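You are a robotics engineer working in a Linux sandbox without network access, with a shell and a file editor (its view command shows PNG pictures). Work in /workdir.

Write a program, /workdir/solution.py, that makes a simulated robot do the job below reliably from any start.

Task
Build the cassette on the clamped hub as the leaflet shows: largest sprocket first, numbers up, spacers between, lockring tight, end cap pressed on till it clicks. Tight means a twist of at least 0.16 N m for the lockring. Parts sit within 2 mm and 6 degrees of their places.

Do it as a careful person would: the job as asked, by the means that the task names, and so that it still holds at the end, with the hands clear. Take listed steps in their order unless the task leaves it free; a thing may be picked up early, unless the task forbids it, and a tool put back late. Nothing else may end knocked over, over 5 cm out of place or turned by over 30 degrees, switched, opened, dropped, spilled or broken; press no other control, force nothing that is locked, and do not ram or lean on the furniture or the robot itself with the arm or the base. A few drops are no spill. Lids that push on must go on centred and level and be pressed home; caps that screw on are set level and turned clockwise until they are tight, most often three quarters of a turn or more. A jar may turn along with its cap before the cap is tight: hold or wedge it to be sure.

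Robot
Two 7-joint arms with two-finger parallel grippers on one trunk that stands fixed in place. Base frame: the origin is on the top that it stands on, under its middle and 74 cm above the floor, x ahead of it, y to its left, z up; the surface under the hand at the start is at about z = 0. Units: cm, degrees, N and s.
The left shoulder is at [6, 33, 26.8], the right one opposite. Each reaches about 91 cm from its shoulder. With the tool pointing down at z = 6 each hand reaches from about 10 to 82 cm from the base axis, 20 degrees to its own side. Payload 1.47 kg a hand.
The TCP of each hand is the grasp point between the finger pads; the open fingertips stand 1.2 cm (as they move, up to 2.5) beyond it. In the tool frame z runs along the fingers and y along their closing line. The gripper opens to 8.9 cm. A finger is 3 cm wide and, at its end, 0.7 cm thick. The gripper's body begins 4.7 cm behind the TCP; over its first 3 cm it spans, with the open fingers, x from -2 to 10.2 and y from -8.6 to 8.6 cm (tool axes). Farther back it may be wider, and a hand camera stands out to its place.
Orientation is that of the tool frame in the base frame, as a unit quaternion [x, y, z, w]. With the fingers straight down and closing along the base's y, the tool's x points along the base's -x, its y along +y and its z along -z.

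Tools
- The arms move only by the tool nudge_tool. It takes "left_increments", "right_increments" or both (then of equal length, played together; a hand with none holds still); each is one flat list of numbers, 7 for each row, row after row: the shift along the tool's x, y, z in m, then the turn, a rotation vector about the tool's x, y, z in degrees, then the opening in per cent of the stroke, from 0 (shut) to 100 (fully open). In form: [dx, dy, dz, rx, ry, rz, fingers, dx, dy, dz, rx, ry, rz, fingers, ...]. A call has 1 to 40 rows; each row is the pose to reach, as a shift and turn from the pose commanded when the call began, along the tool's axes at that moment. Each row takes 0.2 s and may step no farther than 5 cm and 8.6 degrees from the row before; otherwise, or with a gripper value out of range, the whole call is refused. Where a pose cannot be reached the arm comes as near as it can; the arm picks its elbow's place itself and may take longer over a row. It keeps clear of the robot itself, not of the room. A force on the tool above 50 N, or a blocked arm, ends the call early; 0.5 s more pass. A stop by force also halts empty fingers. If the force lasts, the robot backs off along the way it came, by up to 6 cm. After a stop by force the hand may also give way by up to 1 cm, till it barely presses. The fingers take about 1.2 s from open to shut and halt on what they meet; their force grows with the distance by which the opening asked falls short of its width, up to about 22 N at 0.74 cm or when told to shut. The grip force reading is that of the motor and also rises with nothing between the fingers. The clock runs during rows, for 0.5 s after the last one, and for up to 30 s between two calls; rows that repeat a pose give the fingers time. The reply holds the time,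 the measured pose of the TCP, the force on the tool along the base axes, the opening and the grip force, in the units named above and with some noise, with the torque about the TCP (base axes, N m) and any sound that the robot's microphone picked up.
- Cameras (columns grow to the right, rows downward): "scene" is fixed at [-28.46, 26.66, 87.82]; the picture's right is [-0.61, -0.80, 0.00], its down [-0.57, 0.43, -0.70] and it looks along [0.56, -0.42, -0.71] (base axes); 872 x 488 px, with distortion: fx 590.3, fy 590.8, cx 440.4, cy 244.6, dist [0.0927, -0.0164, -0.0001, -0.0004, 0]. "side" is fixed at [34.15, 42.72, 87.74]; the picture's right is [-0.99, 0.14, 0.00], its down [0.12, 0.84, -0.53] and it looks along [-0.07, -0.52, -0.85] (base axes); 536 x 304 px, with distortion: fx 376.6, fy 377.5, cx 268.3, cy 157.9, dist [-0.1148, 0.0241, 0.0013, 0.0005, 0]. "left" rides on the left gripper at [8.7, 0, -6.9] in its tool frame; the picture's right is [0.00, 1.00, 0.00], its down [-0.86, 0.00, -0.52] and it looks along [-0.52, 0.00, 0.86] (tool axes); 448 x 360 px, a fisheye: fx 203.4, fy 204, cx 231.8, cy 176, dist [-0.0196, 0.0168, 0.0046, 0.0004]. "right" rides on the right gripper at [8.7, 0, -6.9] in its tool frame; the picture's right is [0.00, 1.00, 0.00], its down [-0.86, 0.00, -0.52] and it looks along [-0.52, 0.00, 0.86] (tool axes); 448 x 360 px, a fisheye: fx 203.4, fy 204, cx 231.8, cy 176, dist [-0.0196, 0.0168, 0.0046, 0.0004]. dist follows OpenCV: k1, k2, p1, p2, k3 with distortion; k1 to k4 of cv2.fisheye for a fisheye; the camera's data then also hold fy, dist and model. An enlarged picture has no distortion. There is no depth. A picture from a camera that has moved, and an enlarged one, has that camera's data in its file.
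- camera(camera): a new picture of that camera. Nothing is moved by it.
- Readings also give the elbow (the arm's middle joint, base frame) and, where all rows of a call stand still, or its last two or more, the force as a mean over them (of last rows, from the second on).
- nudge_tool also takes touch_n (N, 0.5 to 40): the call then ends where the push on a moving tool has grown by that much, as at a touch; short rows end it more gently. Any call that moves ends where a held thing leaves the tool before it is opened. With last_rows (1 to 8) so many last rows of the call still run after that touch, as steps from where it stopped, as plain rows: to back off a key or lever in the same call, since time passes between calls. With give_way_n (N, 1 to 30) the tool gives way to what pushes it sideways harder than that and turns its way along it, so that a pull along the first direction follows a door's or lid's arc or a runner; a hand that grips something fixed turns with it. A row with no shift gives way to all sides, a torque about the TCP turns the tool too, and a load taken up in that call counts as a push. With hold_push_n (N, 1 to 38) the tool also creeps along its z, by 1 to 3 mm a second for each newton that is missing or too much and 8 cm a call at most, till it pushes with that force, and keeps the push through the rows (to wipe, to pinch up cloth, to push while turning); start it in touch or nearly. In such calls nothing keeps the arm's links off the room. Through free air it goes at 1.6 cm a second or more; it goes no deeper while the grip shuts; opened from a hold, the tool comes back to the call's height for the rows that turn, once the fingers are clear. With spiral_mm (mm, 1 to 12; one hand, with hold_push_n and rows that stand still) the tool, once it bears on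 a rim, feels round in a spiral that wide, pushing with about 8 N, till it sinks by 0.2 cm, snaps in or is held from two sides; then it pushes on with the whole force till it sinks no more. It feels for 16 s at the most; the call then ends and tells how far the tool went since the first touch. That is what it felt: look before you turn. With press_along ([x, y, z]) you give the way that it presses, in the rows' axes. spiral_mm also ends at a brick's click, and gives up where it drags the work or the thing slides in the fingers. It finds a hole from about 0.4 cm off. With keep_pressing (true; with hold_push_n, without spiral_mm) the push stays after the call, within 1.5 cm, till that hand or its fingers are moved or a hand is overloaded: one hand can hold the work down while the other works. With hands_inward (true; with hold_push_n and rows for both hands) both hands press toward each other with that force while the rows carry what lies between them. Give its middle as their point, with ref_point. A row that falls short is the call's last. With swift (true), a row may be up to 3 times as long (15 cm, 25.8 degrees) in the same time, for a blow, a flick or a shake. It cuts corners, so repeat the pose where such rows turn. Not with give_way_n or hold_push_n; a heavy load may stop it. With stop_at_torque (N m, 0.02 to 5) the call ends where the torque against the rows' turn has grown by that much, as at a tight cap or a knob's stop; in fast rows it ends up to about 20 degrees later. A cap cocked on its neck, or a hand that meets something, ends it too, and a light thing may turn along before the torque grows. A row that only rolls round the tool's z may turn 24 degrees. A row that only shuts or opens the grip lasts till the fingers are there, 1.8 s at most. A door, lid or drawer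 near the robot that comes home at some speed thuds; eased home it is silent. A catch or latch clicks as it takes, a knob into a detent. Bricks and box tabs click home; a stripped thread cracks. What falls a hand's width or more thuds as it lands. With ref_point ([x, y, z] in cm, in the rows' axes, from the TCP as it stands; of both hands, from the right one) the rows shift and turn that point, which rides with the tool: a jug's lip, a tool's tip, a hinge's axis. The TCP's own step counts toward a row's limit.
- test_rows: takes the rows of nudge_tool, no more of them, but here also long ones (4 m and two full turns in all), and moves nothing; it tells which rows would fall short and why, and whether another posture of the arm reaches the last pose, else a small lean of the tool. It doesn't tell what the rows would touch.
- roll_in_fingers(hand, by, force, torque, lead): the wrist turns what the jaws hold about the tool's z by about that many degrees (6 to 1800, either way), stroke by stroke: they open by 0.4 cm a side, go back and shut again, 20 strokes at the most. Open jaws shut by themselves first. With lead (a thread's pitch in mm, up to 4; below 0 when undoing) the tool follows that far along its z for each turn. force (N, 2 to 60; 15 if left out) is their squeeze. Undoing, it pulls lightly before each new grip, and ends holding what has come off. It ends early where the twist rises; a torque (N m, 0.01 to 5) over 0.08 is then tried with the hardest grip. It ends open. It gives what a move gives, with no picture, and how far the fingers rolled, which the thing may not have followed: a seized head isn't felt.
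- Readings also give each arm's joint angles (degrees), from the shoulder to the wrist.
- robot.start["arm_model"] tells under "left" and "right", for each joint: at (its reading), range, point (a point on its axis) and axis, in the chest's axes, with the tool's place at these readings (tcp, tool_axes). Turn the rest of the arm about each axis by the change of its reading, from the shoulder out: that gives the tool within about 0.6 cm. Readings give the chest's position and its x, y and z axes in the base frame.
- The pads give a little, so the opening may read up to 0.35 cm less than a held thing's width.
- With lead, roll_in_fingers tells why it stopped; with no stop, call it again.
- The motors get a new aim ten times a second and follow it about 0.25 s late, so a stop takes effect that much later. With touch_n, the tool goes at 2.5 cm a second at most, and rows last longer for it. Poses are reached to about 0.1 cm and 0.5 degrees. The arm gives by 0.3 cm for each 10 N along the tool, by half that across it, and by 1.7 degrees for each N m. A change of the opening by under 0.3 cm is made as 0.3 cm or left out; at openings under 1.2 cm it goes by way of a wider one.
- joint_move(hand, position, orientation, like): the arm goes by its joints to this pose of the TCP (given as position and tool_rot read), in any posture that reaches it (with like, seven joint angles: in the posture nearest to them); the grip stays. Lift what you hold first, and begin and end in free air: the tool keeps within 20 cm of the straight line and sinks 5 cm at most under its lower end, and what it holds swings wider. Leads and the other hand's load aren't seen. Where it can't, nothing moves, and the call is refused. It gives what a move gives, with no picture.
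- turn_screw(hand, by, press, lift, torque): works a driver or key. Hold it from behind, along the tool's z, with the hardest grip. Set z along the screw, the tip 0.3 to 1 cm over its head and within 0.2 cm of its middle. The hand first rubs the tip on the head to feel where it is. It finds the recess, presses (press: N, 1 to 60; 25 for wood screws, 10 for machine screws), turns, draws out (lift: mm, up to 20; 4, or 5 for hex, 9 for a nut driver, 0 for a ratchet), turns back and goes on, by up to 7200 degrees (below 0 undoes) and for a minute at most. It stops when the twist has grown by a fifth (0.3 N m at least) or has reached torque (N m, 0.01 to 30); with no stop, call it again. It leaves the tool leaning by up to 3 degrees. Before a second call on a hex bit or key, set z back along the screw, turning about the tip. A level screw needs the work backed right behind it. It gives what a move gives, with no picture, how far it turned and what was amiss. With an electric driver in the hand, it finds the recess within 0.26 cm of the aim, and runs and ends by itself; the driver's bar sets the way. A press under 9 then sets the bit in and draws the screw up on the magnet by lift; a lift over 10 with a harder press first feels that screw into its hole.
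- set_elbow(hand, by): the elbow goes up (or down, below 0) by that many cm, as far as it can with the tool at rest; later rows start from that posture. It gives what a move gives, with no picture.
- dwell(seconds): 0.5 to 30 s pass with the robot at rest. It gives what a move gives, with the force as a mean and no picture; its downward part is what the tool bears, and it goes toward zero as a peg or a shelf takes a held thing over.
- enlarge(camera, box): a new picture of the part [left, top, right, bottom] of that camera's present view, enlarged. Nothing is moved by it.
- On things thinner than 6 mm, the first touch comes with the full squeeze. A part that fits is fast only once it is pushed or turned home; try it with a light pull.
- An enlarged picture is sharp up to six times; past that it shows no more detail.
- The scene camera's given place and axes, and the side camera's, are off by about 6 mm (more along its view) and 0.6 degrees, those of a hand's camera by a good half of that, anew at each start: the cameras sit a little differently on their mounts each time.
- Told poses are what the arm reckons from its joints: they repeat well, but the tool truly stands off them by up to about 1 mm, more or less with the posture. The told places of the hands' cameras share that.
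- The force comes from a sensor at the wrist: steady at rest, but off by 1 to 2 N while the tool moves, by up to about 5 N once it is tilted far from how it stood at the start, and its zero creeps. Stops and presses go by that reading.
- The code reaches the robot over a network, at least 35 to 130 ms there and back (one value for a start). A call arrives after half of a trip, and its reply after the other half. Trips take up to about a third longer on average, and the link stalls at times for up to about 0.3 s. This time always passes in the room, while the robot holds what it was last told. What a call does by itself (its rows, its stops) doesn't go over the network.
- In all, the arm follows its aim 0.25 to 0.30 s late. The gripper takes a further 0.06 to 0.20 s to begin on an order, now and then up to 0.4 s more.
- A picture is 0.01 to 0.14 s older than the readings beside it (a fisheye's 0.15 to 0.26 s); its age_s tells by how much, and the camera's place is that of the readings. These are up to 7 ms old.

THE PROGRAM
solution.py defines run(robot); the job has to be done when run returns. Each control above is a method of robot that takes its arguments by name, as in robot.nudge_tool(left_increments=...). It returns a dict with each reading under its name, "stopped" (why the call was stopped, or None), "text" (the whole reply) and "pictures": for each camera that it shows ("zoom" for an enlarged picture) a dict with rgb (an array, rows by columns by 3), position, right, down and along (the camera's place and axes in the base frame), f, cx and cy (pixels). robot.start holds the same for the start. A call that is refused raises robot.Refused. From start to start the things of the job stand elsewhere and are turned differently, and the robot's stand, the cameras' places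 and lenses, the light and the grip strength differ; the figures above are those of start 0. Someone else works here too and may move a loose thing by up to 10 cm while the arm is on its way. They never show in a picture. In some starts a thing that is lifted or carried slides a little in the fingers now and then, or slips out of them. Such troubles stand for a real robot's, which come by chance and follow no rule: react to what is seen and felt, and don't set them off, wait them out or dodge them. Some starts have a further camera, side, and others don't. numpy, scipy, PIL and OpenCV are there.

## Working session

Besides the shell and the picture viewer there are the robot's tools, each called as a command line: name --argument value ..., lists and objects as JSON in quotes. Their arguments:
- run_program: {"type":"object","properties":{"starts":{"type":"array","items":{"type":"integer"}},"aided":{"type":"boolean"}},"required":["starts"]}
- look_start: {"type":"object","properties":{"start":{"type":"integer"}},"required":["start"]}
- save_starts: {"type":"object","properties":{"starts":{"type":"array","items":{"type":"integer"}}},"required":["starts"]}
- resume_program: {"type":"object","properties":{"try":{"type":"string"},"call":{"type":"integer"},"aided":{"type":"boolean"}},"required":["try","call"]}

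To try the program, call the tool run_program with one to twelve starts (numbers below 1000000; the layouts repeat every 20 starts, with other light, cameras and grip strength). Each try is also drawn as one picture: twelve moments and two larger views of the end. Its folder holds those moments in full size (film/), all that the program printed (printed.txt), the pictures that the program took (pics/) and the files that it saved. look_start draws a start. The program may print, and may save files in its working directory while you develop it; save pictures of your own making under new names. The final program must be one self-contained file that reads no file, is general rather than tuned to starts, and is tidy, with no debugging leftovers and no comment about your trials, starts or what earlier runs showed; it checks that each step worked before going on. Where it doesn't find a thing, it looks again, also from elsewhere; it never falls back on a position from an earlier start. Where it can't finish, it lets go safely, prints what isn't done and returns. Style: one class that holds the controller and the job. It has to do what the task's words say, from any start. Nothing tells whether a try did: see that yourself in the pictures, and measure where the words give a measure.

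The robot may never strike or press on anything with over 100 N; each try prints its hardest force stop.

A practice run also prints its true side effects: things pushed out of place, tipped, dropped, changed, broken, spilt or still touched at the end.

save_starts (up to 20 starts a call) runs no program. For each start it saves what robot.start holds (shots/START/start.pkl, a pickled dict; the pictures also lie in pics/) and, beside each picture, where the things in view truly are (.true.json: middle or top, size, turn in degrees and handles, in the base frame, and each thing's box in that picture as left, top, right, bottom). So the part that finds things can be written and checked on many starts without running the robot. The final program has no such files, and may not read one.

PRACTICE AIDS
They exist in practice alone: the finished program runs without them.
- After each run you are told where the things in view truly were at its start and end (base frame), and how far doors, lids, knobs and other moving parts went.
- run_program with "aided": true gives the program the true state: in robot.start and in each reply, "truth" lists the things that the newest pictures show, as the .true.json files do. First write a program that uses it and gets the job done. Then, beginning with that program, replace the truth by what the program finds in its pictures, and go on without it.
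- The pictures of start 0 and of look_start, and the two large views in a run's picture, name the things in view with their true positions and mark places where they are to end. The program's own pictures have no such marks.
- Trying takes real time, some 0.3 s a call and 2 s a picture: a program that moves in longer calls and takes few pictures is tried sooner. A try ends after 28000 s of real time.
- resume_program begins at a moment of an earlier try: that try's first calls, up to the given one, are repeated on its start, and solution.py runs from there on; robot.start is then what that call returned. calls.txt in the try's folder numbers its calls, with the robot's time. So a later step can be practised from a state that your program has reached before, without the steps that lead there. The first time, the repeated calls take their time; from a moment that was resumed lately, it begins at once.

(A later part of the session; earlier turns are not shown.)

```bash
cd /workdir; cat src/p1_util.py src/p1b_shapes.py src/p2_init.py src/p3_arm.py src/p4_move.py
```

```text
def unit(v):
    return np.asarray(v, float) / np.linalg.norm(v, axis=-1, keepdims=True)


def heading(angle):
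    """Level unit vectors at these angles from the base's x axis."""
    a = np.radians(angle)
    return np.stack([np.cos(a), np.sin(a), 0 * a], -1)


def turn(axis, angle):
    return Rotation.from_rotvec(np.asarray(axis, float) * angle, degrees=True).as_matrix()


def tool_frame(along, closing):
    """The tool's axes for fingers that point this way and close along that line."""
    return np.column_stack([np.cross(closing, along), closing, along])


def upright(bearing):
    """The tool's axes with the fingers straight down and the camera toward this bearing."""
    return tool_frame(-UP, np.cross(heading(bearing), UP))


def bearing_of(v):
    return np.degrees(np.arctan2(v[1], v[0]))


def wrap(angle, period):
    return (angle + period / 2) % period - period / 2


def finger_reach(width):
    """How far the fingertips stand beyond the TCP at this opening."""
    return np.sqrt(30.25 - (width / 2 - 0.89) ** 2) - 2.99


def share_of(found):
    return found[-1]


def level(xy, z):
    return np.array([xy[0], xy[1], z], float)


def drum_gap(centres, radii, drums):
    """The least gap between each set of balls and cylinders given as (middle, axis, radius, half height)."""
    gap = np.full(len(centres), np.inf)
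    for middle, axis, radius, half in drums:
        along = (centres - middle) @ axis
        across = np.sqrt(np.maximum(((centres - middle) ** 2).sum(2) - along ** 2, 0))
        away = np.hypot(np.maximum(np.abs(along) - half, 0), np.maximum(across - radius, 0))
        gap = np.minimum(gap, (away - radii).min(1))
    return gap


def seat(k):
    """The height of a plate's middle on the hub."""
    return SHOULDER_TOP + (k - 1) * (PLATE_THICK + SPACER_THICK) + PLATE_THICK / 2 if k else FLANGE_TOP + 0.125



def rim_width(k):
    """A sprocket's width between two flat fingers that each bear on two teeth."""
    return 2 * PLATES[k][1] * np.cos(np.pi / PLATES[k][0])
def outline(points):
    """A closed line as short strokes. Each stroke has the darker side on its left, seen from above."""
    return np.stack([points, np.roll(points, -1, 0)], 1)


def circle(middle, radius, count=48):
    return outline(middle + radius * heading(np.arange(count) * 360 / count))


def sample(image, pixels):
    flat = np.asarray(pixels, np.float32).reshape(-1, 2)
    rows = -(-len(flat) // 4096)
    grid = np.resize(flat, (rows, 4096, 2)) if rows > 1 else flat[None]
    values = cv2.remap(image, grid, None, cv2.INTER_LINEAR, borderValue=(np.nan,) * 4)
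    return values.reshape(-1, *image.shape[2:])[:len(flat)].reshape(pixels.shape[:-1] + image.shape[2:])


def bore_shape():
    """A sprocket's splined bore, with a notch along x."""
    corners = [(-20, 1.623), (-9.7, 1.648), (-9.4, 1.774), (-3, 1.752), (3, 1.752), (9.4, 1.774), (9.7, 1.648)]
    angles, radii = np.transpose([(a + k, r) for k in range(0, 360, SPLINE_PITCH) for a, r in corners])
    return outline(heading(angles) * radii[:, None])


def rim_shape(k):
    """The outer edge of a plate, with a gap between two teeth along y."""
    teeth, radius = PLATES[k]
    if not teeth:
        return circle(np.zeros(3), radius, 120)
    steps, drops = (0, 0.2, 0.3, 0.41, 0.59, 0.7, 0.8), (0.58, 0.48, 0.3, 0.03, 0.03, 0.3, 0.48)
    angles = 90 + 360 * (np.arange(teeth)[:, None] + steps).ravel() / teeth
    return outline(heading(angles) * (radius - np.tile(drops, teeth))[:, None])


def polygon(corners, pieces):
    return outline(np.vstack([np.linspace(a, b, pieces, endpoint=False) for a, b in outline(np.asarray(corners))]))


def plate_shape(k):
    """All edges of a plate, each with the metal on its left."""
    teeth, radius = PLATES[k]
    if teeth:
        radii = np.array([2.31, radius - 1.2, radius - 1.17, radius - 1.2, 2.31])[:, None]
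        holes = [bore_shape()] + [polygon(radii * heading(a + np.array([-9.6, -9.6, 0, 9.6, 9.6])), 3)
                                  for a in range(0, 360, SPLINE_PITCH) if teeth >= 20]
    else:
        holes = [circle(np.zeros(3), 2.04)] + [circle(4.7 * heading(a), 0.45, 12) for a in range(0, 360, 30)]
    return np.vstack([rim_shape(k)] + [hole[:, ::-1] for hole in holes])


def flanks(shape, eye):
    """Which strokes of a level shape top a wall that faces the eye."""
    return (np.cross(shape[:, 1] - shape[:, 0], UP) * (eye - shape.mean(1))).sum(1) > 0


def silhouette(shape, height, eye):
    """The outline of a body whose upper face is this shape."""
    return shape - flanks(shape, eye)[:, None, None] * UP * height


def plate_edges(k, eye):
    """The edges of a plate's near face, and those of its far face that show."""
    shape, toward = plate_shape(k), UP * np.sign(eye[2]) * PLATE_THICK / 2
    return np.vstack([shape + toward, shape[flanks(shape, eye)] - toward])


def round_edges(name, eye):
    """The outline of a round part about the middle of its top."""
    radius, bore, wall = ROUND[name][:3]
    rings = [circle(ORIGIN, radius)] + [circle(ORIGIN, bore)[:, ::-1]] * (name == "spacer")
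    return silhouette(np.vstack(rings), wall, eye)



def grid(half, step):
    ticks = np.arange(-half, half + step / 2, step)
    return np.stack([*np.meshgrid(ticks, ticks, indexing="ij"), np.zeros((len(ticks),) * 2)], -1)


class CassetteBuilder:
    def __init__(self, robot):
        self.robot = robot
        self.reading = robot.start
        self.rng = np.random.default_rng(1)
        self.aim = {hand: self.pose(hand) for hand in HANDS}
        self.opening = {hand: STROKE for hand in HANDS}
        self.load = {hand: NO_LOAD for hand in HANDS}
        self.source = {}
        self.heard = ""
        self.mount = {hand: np.zeros(6) for hand in HANDS}
        self.wide = []
        self.searches = 0
        self.hub = None
        self.axis = {}
        self.phase = 0.0
        self.racked = {}
        self.spacers = []
        self.carried = None
        self.stacked = {}
        self.placed = set()
        self.boxes = self.room(np.array([26.0, 0, 0]), clutter=17)

    def log(self, *items):  #DBG
        print(f"[{self.reading['t']:.0f}]", *[np.round(i, 2).tolist() if isinstance(i, (np.ndarray, float, np.floating)) else i for i in items], file=open("log.txt", "a"))  #DBG

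    @staticmethod
    def room(hub, clutter=3.0):
        """Boxes round the bench top, the leaflets that lean behind the hub, the wall and the kits to both sides."""
        lean, square = turn([0, 1, 0], 33), np.eye(3)
        return [(hub + [0, 0, -40], square, np.array([150, 150, 40])),
                (hub + [10, 0, 0], square, np.array([26, 150, clutter])),
                (hub + [14, 0, 0] + lean @ [10, 0, 15], lean, np.array([10, 150, 15])),
                (hub + [41, 0, 50], square, np.array([8, 150, 60])),
                (hub + [3, -49, 0], square, np.array([10, 14, 11])),
                (hub + [3, 50, 0], square, np.array([10, 14, 8]))]

    def drums(self):
        """Cylinders round the hub, its stack and the racked plates: (middle, axis, radius, half height)."""
        drums = [(p, axes[:, 2], PLATES[k][1], 0.1) for k, (p, axes) in self.racked.items() if k != self.carried]
        if self.hub is not None:
            drums += [(level(self.hub, 8.0), UP, 1.8, 8.0), (level(self.hub, 5.5), UP, 7.1 if self.stacked else 3.3, 5.5)]
            drums += [(level(self.hub, 12.0), UP, 4.5, 0.8)] * (len(self.stacked) > 6)
        return drums

    # ------------------------------------------------------------------ arm model and planning

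    @staticmethod
    def mirrored(hand, points):
        return (np.asarray(points, float) + FOOT) * [1, -1 if hand == "left" else 1, 1]

    def chain(self, hand, q):
        """Rotation and shift of every link, and the joints' axes at zero, for a batch of postures."""
        points = self.mirrored(hand, JOINT_POINTS)
        axes = np.array(JOINT_AXES, float) * [1, 1, -1 if hand == "left" else 1]
        cross = np.cross(np.eye(3), axes[:, None])
        a = np.radians(np.atleast_2d(q))[..., None, None]
        own = np.eye(3) + np.sin(a) * cross + (1 - np.cos(a)) * (cross @ cross)
        own_shift = points[..., None] - own @ points[..., None]
        rot, shift = np.tile(np.eye(3), (len(a), 8, 1, 1)), np.zeros((len(a), 8, 3))
        for j in range(7):
            shift[:, j + 1] = shift[:, j] + (rot[:, j] @ own_shift[:, j])[..., 0]
            rot[:, j + 1] = rot[:, j] @ own[:, j]
        return rot, shift, points, axes

    def forward(self, hand, q):
        rot, shift, _, _ = self.chain(hand, q)
        return rot[:, 7] @ self.mirrored(hand, ZERO_TCP) + shift[:, 7], rot[:, 7] @ ZERO_TOOL

    def inverse(self, hand, p, axes, q, steps):
        """Damped least squares from a batch of postures; gives the postures and which of them reach their pose."""
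        for _ in range(steps):
            rot, shift, points, hinges = self.chain(hand, q)
            tcp = rot[:, 7] @ self.mirrored(hand, ZERO_TCP) + shift[:, 7]
            twist = Rotation.from_matrix(axes @ ZERO_TOOL @ rot[:, 7].transpose(0, 2, 1)).as_rotvec()
            error = np.hstack([(p - tcp) / 30, twist])
            if np.abs(error).max() < 1e-5:
                break
            hinge = (rot[:, :7] @ hinges[..., None])[..., 0]
            lever = tcp[:, None] - (rot[:, :7] @ points[..., None])[..., 0] - shift[:, :7]
            jac = np.concatenate([np.cross(hinge, lever) / 30, hinge], 2)
            dq = np.degrees(jac @ np.linalg.solve(jac.transpose(0, 2, 1) @ jac + 1e-3 * np.eye(6), error[..., None]))
            q = q + dq[..., 0] / np.maximum(1, np.abs(dq).max(1) / 30)
            q = np.clip(q, JOINT_RANGE[:, 0] + 4, JOINT_RANGE[:, 1] - 4)
        return q, np.abs(error).max(1) < 1e-3

    def balls(self, hand, q, width=None):
        """Centres, radii and links of the balls round an arm; link 8 stands for the fingers and their load."""
        width = self.opening[hand] if width is None else width
        half, tip = width / 2, finger_reach(width)
        knuckles = [(0, s * (3.9 + 0.72 * half), -4.3 - 0.5 * half, 1.5) for s in (1, -1)]
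        fingers = [(0, s * (half + y), tip - z, 1.55) for s in (1, -1) for y, z in ((1, 4.3), (0.4, 1.4))]
        tool = np.vstack([GRIPPER_BALLS, knuckles, fingers, self.load[hand]])
        link = np.r_[ARM_BALLS[:, 0], [7] * (len(GRIPPER_BALLS) + 2), [8] * (4 + len(self.load[hand]))].astype(int)
        centres = np.vstack([self.mirrored(hand, ARM_BALLS[:, 1:4]),
                             self.mirrored(hand, ZERO_TCP) + tool[:, :3] @ ZERO_TOOL])
        rot, shift, _, _ = self.chain(hand, q)
        moved = (rot[:, np.minimum(link, 7)] @ centres[..., None])[..., 0] + shift[:, np.minimum(link, 7)]
        return moved, np.r_[ARM_BALLS[:, 4], tool[:, 3]], link

    def clearance(self, hand, q, width=None, at_work=False, other=None):
        """The least gap round the arm in each posture. At work, the fingers may come close to the parts."""
        centres, radii, link = self.balls(hand, q, width)
        theirs, their_radii, _ = self.balls(OTHER[hand], self.joints(OTHER[hand]) if other is None else other)
        fixed = np.vstack([MAST_BALLS, np.c_[theirs[0], their_radii]])
        c, r = centres[:, link >= 2], radii[link >= 2]
        apart = (c ** 2).sum(2)[..., None] + (fixed[:, :3] ** 2).sum(1) - 2 * c @ fixed[:, :3].T
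        gap = (np.sqrt(np.maximum(apart, 0)) - r[:, None] - fixed[:, 3]).min((1, 2))
        i, j = np.nonzero(np.minimum(link, 7) - link[:, None] >= 3)
        gap = np.minimum(gap, (np.linalg.norm(centres[:, i] - centres[:, j], axis=2) - radii[i] - radii[j]).min(1) - 1)
        gap = np.minimum(gap, centres[:, link >= 7, 0].min(1) + 15)
        gap = np.minimum(gap, drum_gap(centres[:, link >= 3], radii[link >= 3], COLUMNS))
        if at_work:
            c, r = c[:, link[link >= 2] < 8], r[link[link >= 2] < 8]
        for middle, axes, half in self.boxes:
            out = np.abs((c - middle) @ axes) - half
            away = np.linalg.norm(np.maximum(out, 0), axis=2) + np.minimum(out.max(2), 0)
            gap = np.minimum(gap, (away - r).min(1))
        return np.minimum(gap, drum_gap(c, r, self.drums()))

    def stations(self, hand, tracks, seeds, width=None, other=None):
        """Postures from which the tool can follow the poses of a track: track, posture and cost of each."""
        index = np.repeat(np.arange(len(tracks)), seeds)
        q = self.rng.uniform([-120, -70, -120, 40, -170, 0, -170], [120, 90, 120, 170, 170, 150, 170], (len(index), 7))
        q[::seeds] = self.joints(hand)
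        first, cost = q, np.zeros((len(index), 3))
        for k in range(len(tracks[0])):
            p, axes = (np.array([track[k][n] for track in tracks])[index] for n in (0, 1))
            new, fine = self.inverse(hand, p, axes, q, 10 if k else 40)
            first = first if k else new
            swing = np.abs(new - q).max(1) * (k > 0)
            fine &= swing < 50
            index, first, q, cost, swing = index[fine], first[fine], new[fine], cost[fine], swing[fine]
            if not len(q):
                break
            gap = self.clearance(hand, q, width, k > 0, other)
            room = np.minimum(q - JOINT_RANGE[:, 0], JOINT_RANGE[:, 1] - q).min(1)
            cost = np.maximum(cost, np.c_[60 * (3 - gap), 10 * (20 - room), 5 * (swing - 20)])
            index, first, q, cost = (a[(gap > 0.3) & (room > (6 if k else 13))] for a in (index, first, q, cost))
            if not len(q):
                break
        return index, first, cost.sum(1)

    @staticmethod
    def between(q0, q1, step=3):
        return q0 + np.linspace(0, 1, int(np.abs(q1 - q0).max() / step) + 2)[:, None] * (q1 - q0)

    def route(self, hand, start, goal, margin, detour):
        """Postures that lead from start to goal on straight joint paths, found by growing two random trees."""
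        need = np.minimum(margin, self.clearance(hand, [start, goal]) - 0.2)

        def free(a, b):
            for step in (12, 3):
                q = self.between(a, b, step)
                near = [n + np.abs(q - end).max(1) / 15 for n, end in zip(need, (start, goal))]
                if (self.clearance(hand, q) < np.minimum(margin, np.minimum(*near))).any():
                    return False
            return True

        def samples(count, spread):
            q = start + self.rng.uniform(0, 1, (count, 1)) * (goal - start) + self.rng.normal(0, 1, (count, 7)) * spread
            return np.clip(q, JOINT_RANGE[:, 0] + 18, JOINT_RANGE[:, 1] - 18)

        if not detour and free(start, goal):
            return [goal]
        vias = samples(400, self.rng.uniform(6, 40, (400, 1)))
        vias = vias[self.clearance(hand, vias) > margin]
        for via in vias[np.argsort(np.linalg.norm(vias - start, axis=1) + np.linalg.norm(vias - goal, axis=1))[:100]]:
            if free(start, via) and free(via, goal):
                return [via, goal]
        trees = [[[start]], [[goal]]]
        for n in range(1200):
            aim = samples(1, 25 + n / 20)[0]
            mine = min(trees[n % 2], key=lambda branch: np.linalg.norm(branch[-1] - aim))
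            tip = mine[-1] + (aim - mine[-1]) * min(1, self.rng.uniform(8, 35) / np.abs(aim - mine[-1]).max())
            if not free(mine[-1], tip):
                continue
            trees[n % 2].append(mine + [tip])
            theirs = min(trees[1 - n % 2], key=lambda branch: np.linalg.norm(branch[-1] - tip))
            if free(tip, theirs[-1]):
                path = (mine + [tip] + theirs[::-1])[::-1 if n % 2 else 1]
                short, i = [], 0
                while i < len(path) - 1:
                    i = next(j for j in range(len(path) - 1, i, -1) if j == i + 1 or free(path[i], path[j]))
                    short.append(path[i])
                return short
        return None

    def hops(self, hand, q0, q1):
        """Splits a straight joint path into pieces that joint_move follows as they are."""
        p = self.forward(hand, self.between(q0, q1))[0]
        straight = np.linspace(p[0], p[-1], len(p))
        if p[:, 2].min() > min(p[0, 2], p[-1, 2]) - 3.5 and np.linalg.norm(p - straight, axis=1).max() < 16:
            return [q1]
        return self.hops(hand, q0, (q0 + q1) / 2) + self.hops(hand, (q0 + q1) / 2, q1)

    # ------------------------------------------------------------------ motion

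    def joints(self, hand):
        return np.array(self.reading[hand + "_joint angles"], float)

    def pose(self, hand):
        return (np.array(self.reading[hand + "_position"], float),
                Rotation.from_quat(self.reading[hand + "_tool_rot"]).as_matrix())

    def width(self, hand):
        return self.reading[hand + "_gripper_width"]

    def force(self, hand):
        return np.array(self.reading[hand + "_ft_force"], float)

    def take_in(self, hand, reply, goal=None):
        """Keeps the readings of a move, checks that a held part is still there and tells whether the goal was met."""
        self.reading = reply
        self.heard += "".join(line for line in reply["text"].splitlines() if line.startswith("heard"))
        arrived = goal is not None and not reply["stopped"] and "out of reach" not in reply["text"]
        self.aim[hand] = goal if arrived else self.pose(hand)
        if not self.opening[hand] and (self.width(hand) < 0.04 or "left the tool" in (reply["stopped"] or "")):
            self.opening[hand], self.load[hand] = 1.6, NO_LOAD
            self.log('LOST', hand, self.pose(hand)[0], self.width(hand), reply['stopped'], self.heard[-30:])  #DBG
            raise RuntimeError(f"the {hand} hand has lost its part")
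        return arrived

    def hop(self, hand, q):
        """One straight move of the joints, made only if its way is free; tells whether the arm got to that posture."""
        gaps = self.clearance(hand, self.between(self.joints(hand), q))
        if gaps.min() < min(0.2, gaps[0] - 0.3):
            self.log('hop not free', gaps.min())  #DBG
            return False
        p, axes = (a[0] for a in self.forward(hand, q))
        try:
            reply = self.robot.joint_move(hand=hand, position=p.tolist(), like=q.tolist(),
                                          orientation=Rotation.from_matrix(axes).as_quat().tolist())
        except self.robot.Refused as e:
            self.log('REFUSED', hand, q, str(e)[:200])  #DBG
            return False
        self.log('jm', hand, p, q, 'dq', np.abs(np.array(reply[hand + '_joint angles']) - q).max(), reply['stopped'])  #DBG
        if not self.take_in(hand, reply, (p, axes)):
            raise RuntimeError(f"the {hand} arm met something on its way")
        planned, real = self.balls(hand, [q, self.joints(hand)])[0]
        return np.linalg.norm(planned - real, axis=1).max() < 4

    def travel(self, hand, goal):
        """Takes the arm to a posture through free air; tells whether it got there."""
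        for margin, detour in ((3.5, False), (2.5, False), (3.0, True), (2.0, True), (1.5, True)):
            way = [self.joints(hand)] + (self.route(hand, self.joints(hand), goal, margin, detour) or [])
            if len(way) > 1 and all(self.hop(hand, q) for a, b in zip(way, way[1:]) for q in self.hops(hand, a, b)):
                return True
        return False

    def go(self, hand, tracks, extra=0.0):
        """Takes the arm to the start of the track that suits it best, and tells which track that is."""
        for seeds, bound in ((20, 250), (3000 // len(tracks), np.inf)):
            index, first, cost = self.stations(hand, tracks, min(seeds, 300))
            cost = np.where(cost < bound, cost + np.broadcast_to(extra, len(tracks))[index], np.inf)
            cost += 0.5 * np.linalg.norm(first - self.joints(hand), axis=1)
            for _ in range(5):
                if not np.isfinite(cost).any():
                    break
                best = np.argmin(cost)
                track = tracks[index[best]]
                if self.travel(hand, first[best]) and self.can_follow(hand, track):
                    self.glide(hand, track[:1], rest=0)
                    return index[best]
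                self.log('station fails', hand, first[best], cost[best])  #DBG
                cost[np.abs(first - first[best]).max(1) < 25] = np.inf
        raise RuntimeError(f"the {hand} arm cannot get to its work")

    def costs(self, hand, tracks, width, seeds=12):
        """How awkward each track is for an arm while the other one is parked."""
        costs = np.full(len(tracks), np.inf)
        index, _, cost = self.stations(hand, tracks, seeds, width, REST)
        np.minimum.at(costs, index, cost)
        return costs

    def send(self, tracks, opening, extra=0.0):
        """Sends the better placed hand to one of the tracks; gives both. Extra costs may differ by hand."""
        extra = extra if isinstance(extra, dict) else dict.fromkeys(HANDS, extra)
        for seeds in (12, 60):
            costs = {hand: (self.costs(hand, tracks, opening, seeds) + extra[hand]).min() for hand in HANDS}
            if min(costs.values()) < 300:
                break
        self.log('send', {h: round(min(v, 9999)) for h, v in costs.items()})  #DBG
        for hand in sorted(HANDS, key=costs.get):
            self.park(OTHER[hand])
            self.grip(hand, opening)
            with suppress(RuntimeError):
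                return hand, self.go(hand, tracks, extra[hand])
        raise RuntimeError("neither arm can get to its work")

    def park(self, hand):
        goal = np.r_[REST[:6], np.clip(self.joints(hand)[6], -120, 120)]
        if np.abs(self.joints(hand) - goal)[:6].max() > 8 and not self.travel(hand, goal):
            raise RuntimeError(f"the {hand} arm finds no free way back")

    def rows(self, hand, poses):
        p0, axes0 = self.aim[hand]
        rows = [np.r_[(p - p0) @ axes0 / 100, Rotation.from_matrix(axes0.T @ axes).as_rotvec(degrees=True),
                      np.clip(100 * self.opening[hand] / STROKE, 0, 100)] for p, axes in poses]
        return {hand + "_increments": np.ravel(rows).tolist()}

    def can_follow(self, hand, poses):
        text = "" if len(poses) < 2 else self.robot.test_rows(**self.rows(hand, poses))["text"]
        if "short" in text: self.log('test rows', text[:400])  #DBG
        return "short" not in text

    def glide(self, hand, poses, opening=None, step=3.5, spin=7.0, rest=1, **options):
        """Moves the tool straight through these poses; tells whether it got to the last one."""
        if opening is not None:
            self.opening[hand] = opening
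        way = [self.aim[hand]]
        for p, axes in poses:
            last_p, last_axes = way[-1]
            twist = Rotation.from_matrix(axes @ last_axes.T).as_rotvec(degrees=True)
            count = int(max(1, np.ceil(np.linalg.norm(p - last_p) / step), np.ceil(np.linalg.norm(twist) / spin)))
            way += [(last_p + (p - last_p) * t, turn(twist, t) @ last_axes) for t in np.arange(1, count + 1) / count]
        way = way[1:] + way[-1:] * rest
        for n in range(0, len(way), 40):
            reply = self.robot.nudge_tool(**self.rows(hand, way[n:n + 40]), **options)
            self.log('glide', hand, way[-1][0], 'err', np.array(reply[hand + '_position']) - way[-1][0], 'w', reply[hand + '_gripper_width'], 'F', reply[hand + '_ft_force'], (reply['stopped'] or '')[:70], [l for l in reply['text'].split('\n') if 'reach' in l or 'heard' in l])  #DBG
            if not self.take_in(hand, reply, None if "hold_push_n" in options else way[n:n + 40][-1]):
                passed = np.argmin([np.linalg.norm(p - self.aim[hand][0]) for p, _ in way])
                only_brushed = "left the tool" in (reply["stopped"] or "")
                return only_brushed and self.glide(hand, way[passed:], rest=0, **options)
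        return True

    def shift(self, hand, by, **options):
        p, axes = self.aim[hand]
        return self.glide(hand, [(p + by, axes)], **options)

    def grip(self, hand, opening):
        self.shift(hand, np.zeros(3), opening=opening, rest=0)


    def let_go(self, hand, opening):
        self.grip(hand, opening)
        self.load[hand] = NO_LOAD
        self.source.pop(hand, None)

    def pick(self, hand, track, least, most):
        """Follows a track (view, approach, grasp, lift, away) and takes a part whose width lies between two limits."""
        opening = self.opening[hand]
        self.glide(hand, track[1:2])
        (grasp, axes), unloaded = track[2], self.force(hand)[2]
        self.glide(hand, track[2:3], touch_n=5)
        if np.linalg.norm(self.pose(hand)[0] - grasp) > 0.4:
            raise RuntimeError("the fingers met something on their way to the part")
        self.grip(hand, 0)
        if not least < self.width(hand) < most:
            self.grip(hand, opening)
            raise RuntimeError("the fingers closed on something else")
        self.source[hand] = track, opening
        for lift in (grasp + UP, track[3][0]):
            self.glide(hand, [(lift, axes)], step=0.8, rest=2)
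            if unloaded - self.force(hand)[2] > 3:
                self.glide(hand, [(grasp, axes)], step=0.5)
                self.let_go(hand, opening)
                raise RuntimeError("the part sticks in its holder")
        self.glide(hand, track[4:], step=1.5)

    def thread(self, hand, offset, place, axes, limit, force=6):
        """Lowers a point of a held part toward a place; where the part lands on a rim, feels round for the way in.

        Tells whether the point got below the height limit.
        """
        def is_on():
            p, tool = self.pose(hand)
            self.log('thread', (p + tool @ offset) - place, limit - place[2])  #DBG
            return (p + tool @ offset)[2] < limit

        self.glide(hand, [(place - axes @ offset, axes)], step=0.2, touch_n=force)
        if not is_on():
            self.glide(hand, [self.aim[hand]], rest=2, hold_push_n=force, spiral_mm=3, press_along=(-axes[2]).tolist())
        return is_on()

    def put_back(self, hand):
        """Sets a held part down where it was taken from."""
        track, opening = self.source[hand]
        self.go(hand, [track[:1:-1]])
        self.glide(hand, track[3:1:-1], step=0.6, touch_n=5)
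        self.let_go(hand, opening)
        self.glide(hand, track[1:2])

    def back_off(self, hand):
        """Draws a hand back along its fingers if it is near to anything."""
        if self.clearance(hand, self.joints(hand))[0] < 2:
            self.shift(hand, -6 * self.aim[hand][1][:, 2], step=1.5)
```

```bash
cd /workdir; cat src/p5_pic.py src/p6_fit.py src/p7_find.py src/p8_survey.py
```

```text
    # ------------------------------------------------------------------ pictures

    @staticmethod
    def camera_pose(eye, target, bearing):
        """The tool pose that puts a hand's camera at eye, aimed at target, with the fingers toward this bearing."""
        along = unit(target - eye)
        right = unit(np.cross(heading(bearing), along))
        axes = np.column_stack([right, np.cross(along, right), along]) @ CAMERA_AXES.T
        return eye - axes @ CAMERA_PLACE, axes

    def look(self, hand, eye, target, bearings=range(0, 360, 20)):
        """Brings a hand's camera to eye, aimed at target; gives the bearing that it took."""
        bearings = list(bearings)
        return bearings[self.go(hand, [[self.camera_pose(eye, target, b)] for b in bearings])]

    def snap(self, hand, target, radius):
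        """An enlarged picture of everything within this radius of the target."""
        lens = self.robot.start["pictures"][hand]
        p, axes = self.pose(hand)
        local = ((target - p) @ axes - CAMERA_PLACE) @ CAMERA_AXES
        off_axis = np.arctan2(np.hypot(*local[:2]), local[2])
        half = np.clip(lens["f"] * np.arctan(radius / np.linalg.norm(local)), 37, 150)
        middle = [lens["cx"], lens["cy"]] + lens["f"] * off_axis * unit(local[:2] + 1e-9)
        middle = np.clip(middle, half, np.array(lens["rgb"].shape[1::-1]) - half - 1)
        box = [int(v) for v in np.r_[middle - half, middle + half]]
        return self.develop(hand, self.robot.enlarge(camera=hand, box=box)["pictures"]["zoom"])

    def wide_snap(self, hand, target, radius):
        """A picture for searching, with the hand's own fingers and body blanked out."""
        picture = self.snap(hand, target, radius)
        p, axes = self.pose(hand)
        half, tip = self.width(hand) / 2, finger_reach(self.width(hand))
        side = [(half - 0.2, tip + 0.2), (half + 1.1, tip + 0.2), (half - 0.2, tip - 5), (half + 3.5, tip - 6.5)]
        fingers = [[(x, s * y, z) for x in (-1.7, 1.7) for y, z in side] for s in (1, -1)]
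        body = [(x, y, z) for x, z in ((2.8, -4.7), (-2, -4.7), (4.5, -8)) for y in (-12, 12)]
        for corners in fingers + [body]:
            pixels = self.project(picture, p + np.array(corners) @ axes.T).astype(np.int32)
            cv2.fillConvexPoly(picture["tone"], cv2.convexHull(pixels), (np.nan,) * 3)
        return picture

    def overview(self, eye, target, radius):
        """A picture for searching, taken by whichever hand gets to eye more easily."""
        hand, _ = self.send([[self.camera_pose(eye, target, b)] for b in range(0, 360, 20)], STROKE)
        return self.wide_snap(hand, target, radius)

    @staticmethod
    def develop(hand, shot):
        rgb = cv2.GaussianBlur(np.asarray(shot["rgb"], np.float32), (0, 0), 0.7)
        axes = Rotation.from_matrix(np.column_stack([shot["right"], shot["down"], shot["along"]])).as_matrix()
        return {"hand": hand, "tone": np.log(rgb + 10), "place": np.array(shot["position"], float), "axes": axes,
                "f": shot["f"], "centre": np.array([shot["cx"], shot["cy"]], float)}

    def coarsened(self, picture, middle, grain):
        """The picture with pixels that are at least grain cm wide at this place."""
        scale = min(1, np.linalg.norm(self.eye(picture, middle)) / picture["f"] / grain)
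        tone = cv2.resize(picture["tone"], None, fx=scale, fy=scale, interpolation=cv2.INTER_AREA)
        return {**picture, "tone": tone, "f": picture["f"] * scale, "centre": (picture["centre"] + 0.5) * scale - 0.5}

    def camera(self, picture, mount=None):
        """The place and axes of a picture's camera, with the error of its mount taken out."""
        mount = self.mount[picture["hand"]] if mount is None else mount
        return picture["place"] + picture["axes"] @ mount[:3], picture["axes"] @ turn(mount[3:], 1)

    def project(self, picture, points, mount=None):
        place, axes = self.camera(picture, mount)
        local = (points - place) @ axes
        return local[..., :2] / np.maximum(local[..., 2:], 0.1) * picture["f"] + picture["centre"]

    def on_level(self, picture, pixel, z):
        """Where the sight line through a pixel meets the level z."""
        place, axes = self.camera(picture)
        ray = axes @ np.r_[(pixel - picture["centre"]) / picture["f"], 1]
        return place + ray * (z - place[2]) / ray[2]

    def plan_view(self, picture, middle, half, step):
        """The picture redrawn on the level through middle: the base-frame points of its cells and their tones."""
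        points = middle + grid(half, step)
        return points, sample(picture["tone"], self.project(picture, points))

    @staticmethod
    def peaks(points, score, floor, apart):
        """The best-scoring points above floor, best first and no two of them nearer than apart."""
        score, found = np.nan_to_num(score, nan=-np.inf), []
        while score.max() > floor and len(found) < 20:
            found.append(points.reshape(-1, 3)[score.argmax()])
            score = np.where(np.linalg.norm(points - found[-1], axis=-1) < apart, -np.inf, score)
        return found

    def strokes(self, picture, shape):
        """The middles of a shape's strokes in a picture and the unit vectors across them, toward the lighter side."""
        ends = self.project(picture, shape)
        run = unit(ends[..., 1, :] - ends[..., 0, :] + 1e-9)
        return ends.mean(-2), np.stack([-run[..., 1], run[..., 0]], -1)

    @staticmethod
    def contrast(picture, ahead, behind, mix):
        """The step in tone between two sets of pixels: signed for one mix, and by size for a pair of mixes."""
        step = np.nan_to_num(sample(picture["tone"], ahead) - sample(picture["tone"], behind)) @ np.transpose(mix)
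        return step if np.ndim(mix) == 1 else np.linalg.norm(step, axis=-1)

    def support(self, picture, shapes, mix, blur=1.0):
        """How well the picture's edges back each of these shapes, from 0 to 1."""
        middles, across = self.strokes(picture, shapes)
        step = self.contrast(picture, middles + blur * across, middles - blur * across, mix)
        return np.tanh(step / 0.25).mean(-1)

    def fit(self, picture, model, guess, mix, reach=4.0, faint=0.06):
        """Draws a model, a function from numbers to strokes, onto the nearest edges within reach pixels.

        Gives the numbers and the share of the strokes that lie on an edge.
        """
        values = np.array(guess, float)
        for span in (reach, reach * 0.6, 2.0, 1.5, 1.5):
            middles, across = self.strokes(picture, model(values))
            offsets = np.arange(-span - 0.5, span + 0.6, 0.25)
            line = middles[:, None] + offsets[:, None] * across[:, None]
            step = self.contrast(picture, line + 0.75 * across[:, None], line - 0.75 * across[:, None], mix)
            crest = (step[:, 1:-1] >= step[:, :-2]) & (step[:, 1:-1] > step[:, 2:])
            worth = crest * np.clip(step[:, 1:-1], 0, None) * np.exp(-0.5 * (offsets[1:-1] / span) ** 2)
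            best, each = worth.argmax(1) + 1, np.arange(len(step))
            before, top, after = (step[each, best + k] for k in (-1, 0, 1))
            miss = offsets[best] + np.clip(0.125 * (after - before) / np.maximum(2 * top - before - after, 1e-6), -1, 1)
            seen = (worth.max(1) > 0) & (top > faint)
            jac = np.stack([((self.strokes(picture, model(values + 0.01 * e))[0] - middles) * across).sum(1) / 0.01
                            for e in np.eye(len(values))], 1)
            change = np.zeros(len(values))
            for scale in (span, span / 2, span / 4, 0.4):
                weight = seen * np.clip(top, 0, 0.3) / (1 + ((miss - jac @ change) / scale) ** 2) ** 2
                normal = jac.T @ (jac * weight[:, None])
                change = np.linalg.solve(normal + 1e-3 * np.diag((jac ** 2).sum(0) + 1e-3), jac.T @ (weight * miss))
            values += change
        return values, float(np.mean(seen & (np.abs(miss - jac @ change) < 0.8)))

    def eye(self, picture, middle, axes=LEVEL):
        """Where a picture's camera stands, in the axes of a body."""
        return (self.camera(picture)[0] - middle) @ axes

    def locate(self, picture, shape, middle, axes, mix, half, swing=0, free=(0, 1, 2), reach=(8, 4)):
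        """Finds a rigid shape within half cm and swing degrees of a pose: its middle, its axes and how well it fits.

        free lists what may change: 0 to 2 are shifts along the body's axes and 3 to 5 turns about them.
        """
        chosen = np.eye(6)[list(free)]

        def model(v):
            change = v @ chosen
            return (shape @ turn(change[3:], 5).T + change[:3]) @ axes.T + middle

        pixel = np.linalg.norm(self.eye(picture, middle)) / picture["f"]
        step = max(1.5 * pixel, half / 12)
        spots = grid(half, step).reshape(-1, 3)
        twists = np.linspace(-swing, swing, int(swing) + 1) / 5
        sparse = slice(None, None, len(shape) // 200 + 1)
        scores = [self.support(picture, model(twist * chosen[:, 5])[sparse] + (spots @ axes.T)[:, None, None], mix,
                               step / pixel) for twist in twists]
        n, spot = np.unravel_index(np.argmax(scores), np.shape(scores))
        values = chosen @ np.r_[spots[spot], 0, 0, twists[n]]
        for span in reach:
            values, share = self.fit(picture, model, values, mix, span)
        change = values @ chosen
        return middle + axes @ change[:3], axes @ turn(change[3:], 5), share

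    # ------------------------------------------------------------------ finding things

    def hub_guesses(self, pictures):
        """Places where pictures from above show a bright flange over a blue vice, the likeliest first."""
        step, score = 0.25, 0
        apart = np.linalg.norm(grid(4.5, step), axis=-1)
        flange, around, vice = (apart > 2.1) & (apart < 3.0), (apart > 3.3) & (apart < 4.2), apart < 4.5
        for picture in pictures:
            for z, mix, pattern in ((FLANGE_TOP, GREY, flange / flange.sum() - around / around.sum()),
                                    (1.0, BLUE, 2 * vice / vice.sum())):
                points, tone = self.plan_view(picture, level((28, 0), z), 27, step)
                score += cv2.filter2D(np.nan_to_num(tone @ mix - np.nanmedian(tone @ mix)), -1, pattern)
        return self.peaks(points * [1, 1, 0], np.where(points[..., 0] < 43, score, 0), 0.3, 4)

    def hub_model(self, xy, rise=0.0, flange=True):
        """The circles of the hub as seen from above; rise lifts them, to allow for the camera's height."""
        rings = [(0.855, 14.8, -1), (0.593, 16.1, 1), (0.5, AXLE_TOP, -1)] + [(FLANGE_RADIUS, FLANGE_TOP, -1)] * flange
        return np.vstack([circle(level(xy, z + rise), radius)[:, ::way] for radius, z, way in rings])

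    def bare_hub(self, picture, guess):
        """The hub's axis and how much nearer it looks than it should, in a picture from above; None if not there."""
        spots = level(guess, 0) + grid(1.5, 0.1).reshape(-1, 3)
        flange = circle(UP * FLANGE_TOP, FLANGE_RADIUS)[:, ::-1]
        spot = spots[self.support(picture, flange + spots[:, None, None], GREY, 0.2 * picture["f"] / 24).argmax()]
        values, _ = self.fit(picture, lambda v: flange + v, spot, GREY, 10)
        values, share = self.fit(picture, lambda v: self.hub_model(v, v[2]), values, GREY, 3)
        self.log('bare hub', values, share)  #DBG
        return values if share > 0.6 else None

    def spline_phase(self, picture, xy, rise):
        """The bearing of one of the hub's splines, from the bright spots that their ends make."""
        angles = np.arange(360)
        ring = np.array([1.565, 1.59])[:, None, None] * heading(angles) + level(xy, BODY_TOP + rise)
        tone = (sample(picture["tone"], self.project(picture, ring)) @ GREY).mean(0)
        return np.angle(tone @ np.exp(2j * np.pi * angles / SPLINE_PITCH), deg=True) * SPLINE_PITCH / 360

    def pegged_spacers(self, picture):
        """The top middles of the spacers that a picture shows on their pegs."""
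        step, eye = 0.15, self.camera(picture)[0]
        points, tone = self.plan_view(picture, level(self.hub, PEG_TOP), 30, step)
        grey = np.nan_to_num(tone @ GREY, nan=float(np.nanmean(tone)))
        apart = np.hypot(*np.mgrid[-17:18, -17:18]) * step
        pattern = -np.exp(-0.5 * ((apart - (SPACER_RADIUS + PEG_RADIUS) / 2) / 0.2) ** 2)
        score = cv2.matchTemplate(grey, pattern.astype(np.float32), cv2.TM_CCOEFF_NORMED)
        found = []
        for guess in self.peaks(points[17:-17, 17:-17], score, 0.5, 3.5):
            shape = np.vstack([silhouette(circle(guess, SPACER_RADIUS), 0.2, eye), circle(guess, PEG_RADIUS)[:, ::-1]])
            shift, share = self.fit(picture, lambda v: shape + level(v, 0), (0, 0), GREY, 2.5)
            if share > 0.6:
                found.append(guess + level(shift, 0))
        return found

    def rack_guesses(self, pictures):
        """Middles and yaws of the wooden boards that may be racks, nearest to the hub first."""
        step = 0.3
        views = [self.plan_view(picture, level(self.hub, RACK_TOP), 51, step) for picture in pictures]
        blue = np.ma.masked_invalid([tone @ BLUE for _, tone in views])
        wood = np.clip((np.ma.median(blue, (1, 2))[:, None, None] - blue) / 0.25, 0, 1).mean(0).filled(0)
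        yaws, scores, points = np.arange(-45, 46, 3), [], views[0][0]
        for yaw in yaws:
            out = (np.abs(grid(14.4, step) @ turn(UP, yaw))[..., :2] - RACK_HALF).max(-1)
            inside, margin = out < 0, (out > 0.2) & (out < 1.2)
            scores.append(cv2.filter2D(wood.astype(np.float32), -1, inside / inside.sum() - margin / margin.sum()))
        found = self.peaks(points, np.max(scores, 0), 0.35, 9)
        return [(p, yaws[np.argmax(scores, 0)[(points == p).all(-1)][0]])
                for p in sorted(found, key=lambda p: np.linalg.norm(p - self.hub))]

    def slots(self, picture, middle, yaw):
        """The floors of a rack's slots, each with the axes of a plate that stands in it with its number to the robot."""
        axes = turn(UP, yaw)
        corners = np.array([(1, -1, 0), (1, 1, 0), (-1, 1, 0), (-1, -1, 0)]) * (*RACK_HALF, 0)
        shape = silhouette(polygon(corners, 16), RACK_TOP, self.eye(picture, middle, axes))
        middle, axes, share = self.locate(picture, shape, middle, axes, BLUE, 2.4, 8, (0, 1, 5))
        self.log('rack', middle, bearing_of(axes[:, 0]), share)  #DBG
        standing = turn(axes[:, 1], 2) @ np.column_stack([-UP, -axes[:, 1], -axes[:, 0]])
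        return [(level(middle + axes[:, 0] * (SLOT_PITCH * n - 0.35), SLOT_FLOOR), standing) for n in range(-2, 3)]

    def showing(self, picture, k, middle, axes):
        """The edges of a standing plate that show above the rack, in its own axes."""
        shape = plate_edges(k, self.eye(picture, middle, axes))
        return shape[(shape @ axes[2] + middle[2]).min(1) > RACK_TOP]

    def standing_plate(self, picture, k, middle, axes, half):
        """Finds a plate that stands within half cm of a pose: its middle, its axes and how well it fits."""
        def settle(start, tried):
            shape = self.showing(picture, k, start, tried)
            start = self.locate(picture, shape @ tried.T, start, LEVEL, EITHER, half, free=(0, 1), reach=[3])[0]
            return self.locate(picture, shape, start, tried, EITHER, 0.1, 4, range(6), reach=(4, 2))

        side = np.cross(UP, axes[:, 2])
        found = max((settle(middle, turn(side, lean) @ axes) for lean in (-2, 0, 2)), key=share_of)
        if found[2] < 0.6:
            rolled = [found[1] @ turn(UP, angle) for angle in range(0, 360, 3)]
            shapes = [self.showing(picture, k, found[0], a)[::2] @ a.T + found[0] for a in rolled]
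            spots = (grid(0.3, 0.1) @ found[1].T).reshape(-1, 1, 1, 3)
            best = np.argmax([self.support(picture, shape + spots, EITHER).max() for shape in shapes])
            found = max(found, settle(found[0], rolled[best]), key=share_of)
        self.log('standing', k, found[0], found[0] - middle, np.degrees(found[1][:, 2] - axes[:, 2]), np.degrees(found[1][:, 0] - axes[:, 0]), found[2])  #DBG
        return found

    def find_plate(self, picture, k, middle, axes, half, swing, pinched_by=None):
        shape = plate_edges(k, self.eye(picture, middle, axes))
        if pinched_by:
            p, tool = self.pose(pinched_by)
            x, _, z = ((shape.mean(1) @ axes.T + middle - p) @ tool).T
            shape = shape[(np.abs(x) > 1.8) | (z > finger_reach(0) + 0.3)]
        return self.locate(picture, shape, middle, axes, EITHER, half, swing, range(6))

    def find_axle(self, picture):
        shape = self.hub_model(ORIGIN, flange=False)
        return self.locate(picture, shape, self.axis[picture["hand"]], LEVEL, GREY, 0.6, free=(0, 1), reach=[3])[0]

    def find_stack(self, hand):
        """The hub's axis for this hand: halfway between its calibration and what the stacked plates' rims show now."""
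        guess = self.axis[hand]
        picture = self.snap(hand, level(guess, 11.5), 7.5)
        eye, rims = self.eye(picture, guess), []
        for k, yaw in self.stacked.items():
            rim = rim_shape(k) @ turn(UP, yaw).T + UP * (seat(k) + PLATE_THICK / 2)
            rim = rim[unit(rim.mean(1)[:, :2]) @ unit(eye[:2]) > -0.35]
            rims += [rim, rim[flanks(rim, eye)] - UP * PLATE_THICK]
        axis, _, share = self.locate(picture, np.vstack(rims), guess, LEVEL, EITHER, 0.3, reach=[3])
        self.log('stack', axis - guess, share)  #DBG
        return level((axis + guess) / 2, axis[2]) if share > 0.25 else guess

    def spacer_seated(self, hand, top):
        """Whether a hand's camera shows a spacer that lies level round the splines, with its top at this height."""
        middle = self.find_stack(hand) + UP * top
        picture = self.coarsened(self.snap(hand, middle, 3.4), middle, 0.04)
        eye = self.eye(picture, middle)
        rim, heights = round_edges("pegged spacer", eye), np.linspace(top, AXLE_TOP, 30)
        foot = rim.mean(1, keepdims=True)
        sight = foot + (eye - foot) * (heights[:, None] - top - foot[..., 2:]) / eye[2]
        shows = (np.linalg.norm(sight[..., :2], axis=2) > np.where(heights < BODY_TOP + 0.1, 1.85, 1.0)).all(1)
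        seen, _, share = self.locate(picture, rim[shows], middle, LEVEL, GREY, 0.15, free=(0, 1), reach=[3])
        self.log('spacer seated', top, (seen - middle) @ self.pose(hand)[1], shows.sum(), share)  #DBG
        return share > 0.7 and np.linalg.norm(seen - middle) < 0.2

    def find_round(self, picture, name, top, half, axes=LEVEL, held=False):
        """Finds a round part whose top is within half cm of a place: that top, the part's axes and how well it fits."""
        picture = self.coarsened(picture, top, 0.07 if name == "lockring" else 0.025)
        shape = round_edges(name, self.eye(picture, top, axes))
        reach = (20, 8, 3) if held else (8, 3)
        return self.locate(picture, shape, top, axes, ROUND[name][3], half, free=range(5 if held else 3), reach=reach)

    def loose_guesses(self, picture, name):
        """Places on the bench near the hub where a picture may show this part, the likeliest first."""
        radius, _, _, mix, height, _ = ROUND[name]
        step = 0.15
        points, tone = self.plan_view(picture, level(self.hub, height * 0.7), 30, step)
        tone = np.nan_to_num(tone @ mix, nan=float(np.nanmedian(tone @ mix)))
        apart = np.linalg.norm(grid(radius + 1.5, step), axis=-1)
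        part = (apart < radius - 0.1) & (apart >= ROUND[name][1])
        around = (apart > radius + 0.5) & (apart < radius + 1.5)
        score = cv2.filter2D(tone, -1, around / around.sum() - part / part.sum())
        near = np.linalg.norm((points - self.hub)[..., :2], axis=-1)
        score[(near > 29) | (near < 4) | (points[..., 0] > self.hub[0] + 16)] = 0
        return [level(p, height) for p in self.peaks(points, score, 0.3, 3)]

    # ------------------------------------------------------------------ survey

    def find_hub(self):
        """Looks over the bench with both hands and checks the likeliest places of the hub from close by."""
        for x, y in ((27, 12), (33, 5)):
            for hand, eye in zip(HANDS, np.array([(x, y, 47.0), (x, -y, 47.0)])):
                self.park(OTHER[hand])
                self.look(hand, eye, level(eye, 0))
                self.wide.append(self.wide_snap(hand, level(eye, 0), 60))
            for guess in self.hub_guesses(self.wide)[:3]:
                self.look("right", level(guess, 34), guess)
                seen = self.bare_hub(self.snap("right", level(guess, 12), 4.5), guess)
                if seen is not None:
                    self.hub = level(seen, 0)
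                    self.boxes = self.room(self.hub)
                    return
        raise RuntimeError("the hub is not to be seen")

    def calibrate(self, hand):
        """Finds a camera's mount error and the hub's axis, from how hub and spacers look at two bearings."""
        self.park(OTHER[hand])
        close, bearings = [], range(0, 360, 20)
        for _ in range(5):
            bearing = self.look(hand, level(self.hub, 34), self.hub, bearings)
            bearings = range(bearing + 120, bearing + 241, 20)
            self.wide.append(self.wide_snap(hand, self.hub, 30))
            picture = self.snap(hand, level(self.hub, 12), 4.5)
            seen = self.bare_hub(picture, self.hub)
            if seen is not None:
                close.append((picture, self.project(picture, self.hub_model(seen, seen[2])[::12, 0])))
                self.phase = self.spline_phase(picture, seen, seen[2])
            if len(close) == 2:
                break
        else:
            raise RuntimeError("the hub does not show from above")
        rings, sightings = [], []
        for picture in self.wide:
            for ring in self.pegged_spacers(picture) if picture["hand"] == hand else []:
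                n = next((n for n, known in enumerate(rings) if np.linalg.norm(ring - known) < 2), len(rings))
                rings += [ring] * (n == len(rings))
                sightings.append((picture, n, self.project(picture, ring)))

        def misses(v):
            mount, axis, places = v[:6], v[6:8], v[8:].reshape(-1, 2)
            far = [(self.project(p, level(places[n], PEG_TOP), mount) - at) * 350 / p["f"] for p, n, at in sightings]
            near = [(self.project(p, self.hub_model(axis)[::12, 0], mount) - at) * 730 / p["f"] for p, at in close]
            return np.r_[np.ravel(far), np.ravel(near), mount[:3] / 0.5, mount[3:] / 0.4]

        guess = np.r_[np.zeros(6), self.hub[:2], np.reshape(rings, (-1, 3))[:, :2].ravel()]
        found = least_squares(misses, guess, loss="soft_l1").x
        self.mount[hand], self.axis[hand] = found[:6], level(found[6:8], 0)
        self.spacers = [level(xy, PEG_TOP) for xy in found[8:].reshape(-1, 2)]
        self.log('calib', hand, found[:8], self.phase, len(rings), len(sightings))  #DBG

    def rack_contents(self, pictures, middle, yaw, wanted):
        """A rack's slots, and for each one how much the pictures speak for each of the wanted plates."""
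        spots = grid(0.4, 0.1).reshape(-1, 1, 1, 3)

        def evidence(k, foot, axes):
            p = foot - axes[:, 0] * PLATES[k][1]
            return sum(self.support(picture, self.showing(picture, k, p, axes)[::2] @ axes.T + p + spots, EITHER).max()
                       ** 0.5 for picture in pictures)

        readings = [self.slots(picture, middle, yaw) for picture in pictures]
        return max(((slots, np.array([[evidence(k, *slot) for k in wanted] for slot in slots])) for slots in readings),
                   key=lambda reading: reading[1].max(1).sum())

    def find_racked(self, wide):
        """Finds the racks in wide pictures, then looks at each from two sides to tell which plate stands where."""
        wanted = [k for k in range(len(PLATES)) if k not in self.stacked]
        slots, scores = [], []
        guesses = [(p, yaw) for p, yaw in self.rack_guesses(wide) if np.linalg.norm(p - self.hub) > 15]
        for side in (1, -1):
            for middle, yaw in [(p, yaw) for p, yaw in guesses if (p - self.hub)[1] * side > 0][:1]:
                eyes = [level(middle + heading(yaw) * ahead, 38) for ahead in (9, -13)]
                pictures = [self.overview(eye, middle + 2 * UP, 15) for eye in eyes]
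                stands, score = self.rack_contents(pictures, middle, yaw, wanted)
                slots += stands
                scores += list(score)
        rows, columns = linear_sum_assignment(np.reshape(scores, (-1, len(wanted))), maximize=True)
        self.racked = {wanted[c]: (slots[r][0] - slots[r][1][:, 0] * PLATES[wanted[c]][1], slots[r][1])
                       for r, c in zip(rows, columns)}
        self.log('racked', [wanted[c] for c in columns], np.array([scores[r][c] for r, c in zip(rows, columns)], float))  #DBG

    def survey(self):
        self.wide = []
        for hand in HANDS:
            self.grip(hand, STROKE)
        self.find_hub()
        for hand in HANDS[::-1]:
            self.calibrate(hand)
        self.hub = (self.axis["left"] + self.axis["right"]) / 2
        self.find_racked(self.wide)

    def viewpoints(self):
        """Pictures of the bench round the hub from one place after another, beginning with another one each time."""
        places = np.array([(-10, 0, 40), (-4, 12, 40), (-4, -12, 40), (-14, 8, 32), (-14, -8, 32), (4, 0, 42)])
        for place in np.roll(places, -self.searches, 0):
            self.searches += 1
            try:
                picture = self.overview(self.hub + place, self.hub + place * [1, 1, 0] / 2, 28)
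            except RuntimeError:
                continue
            yield picture
```

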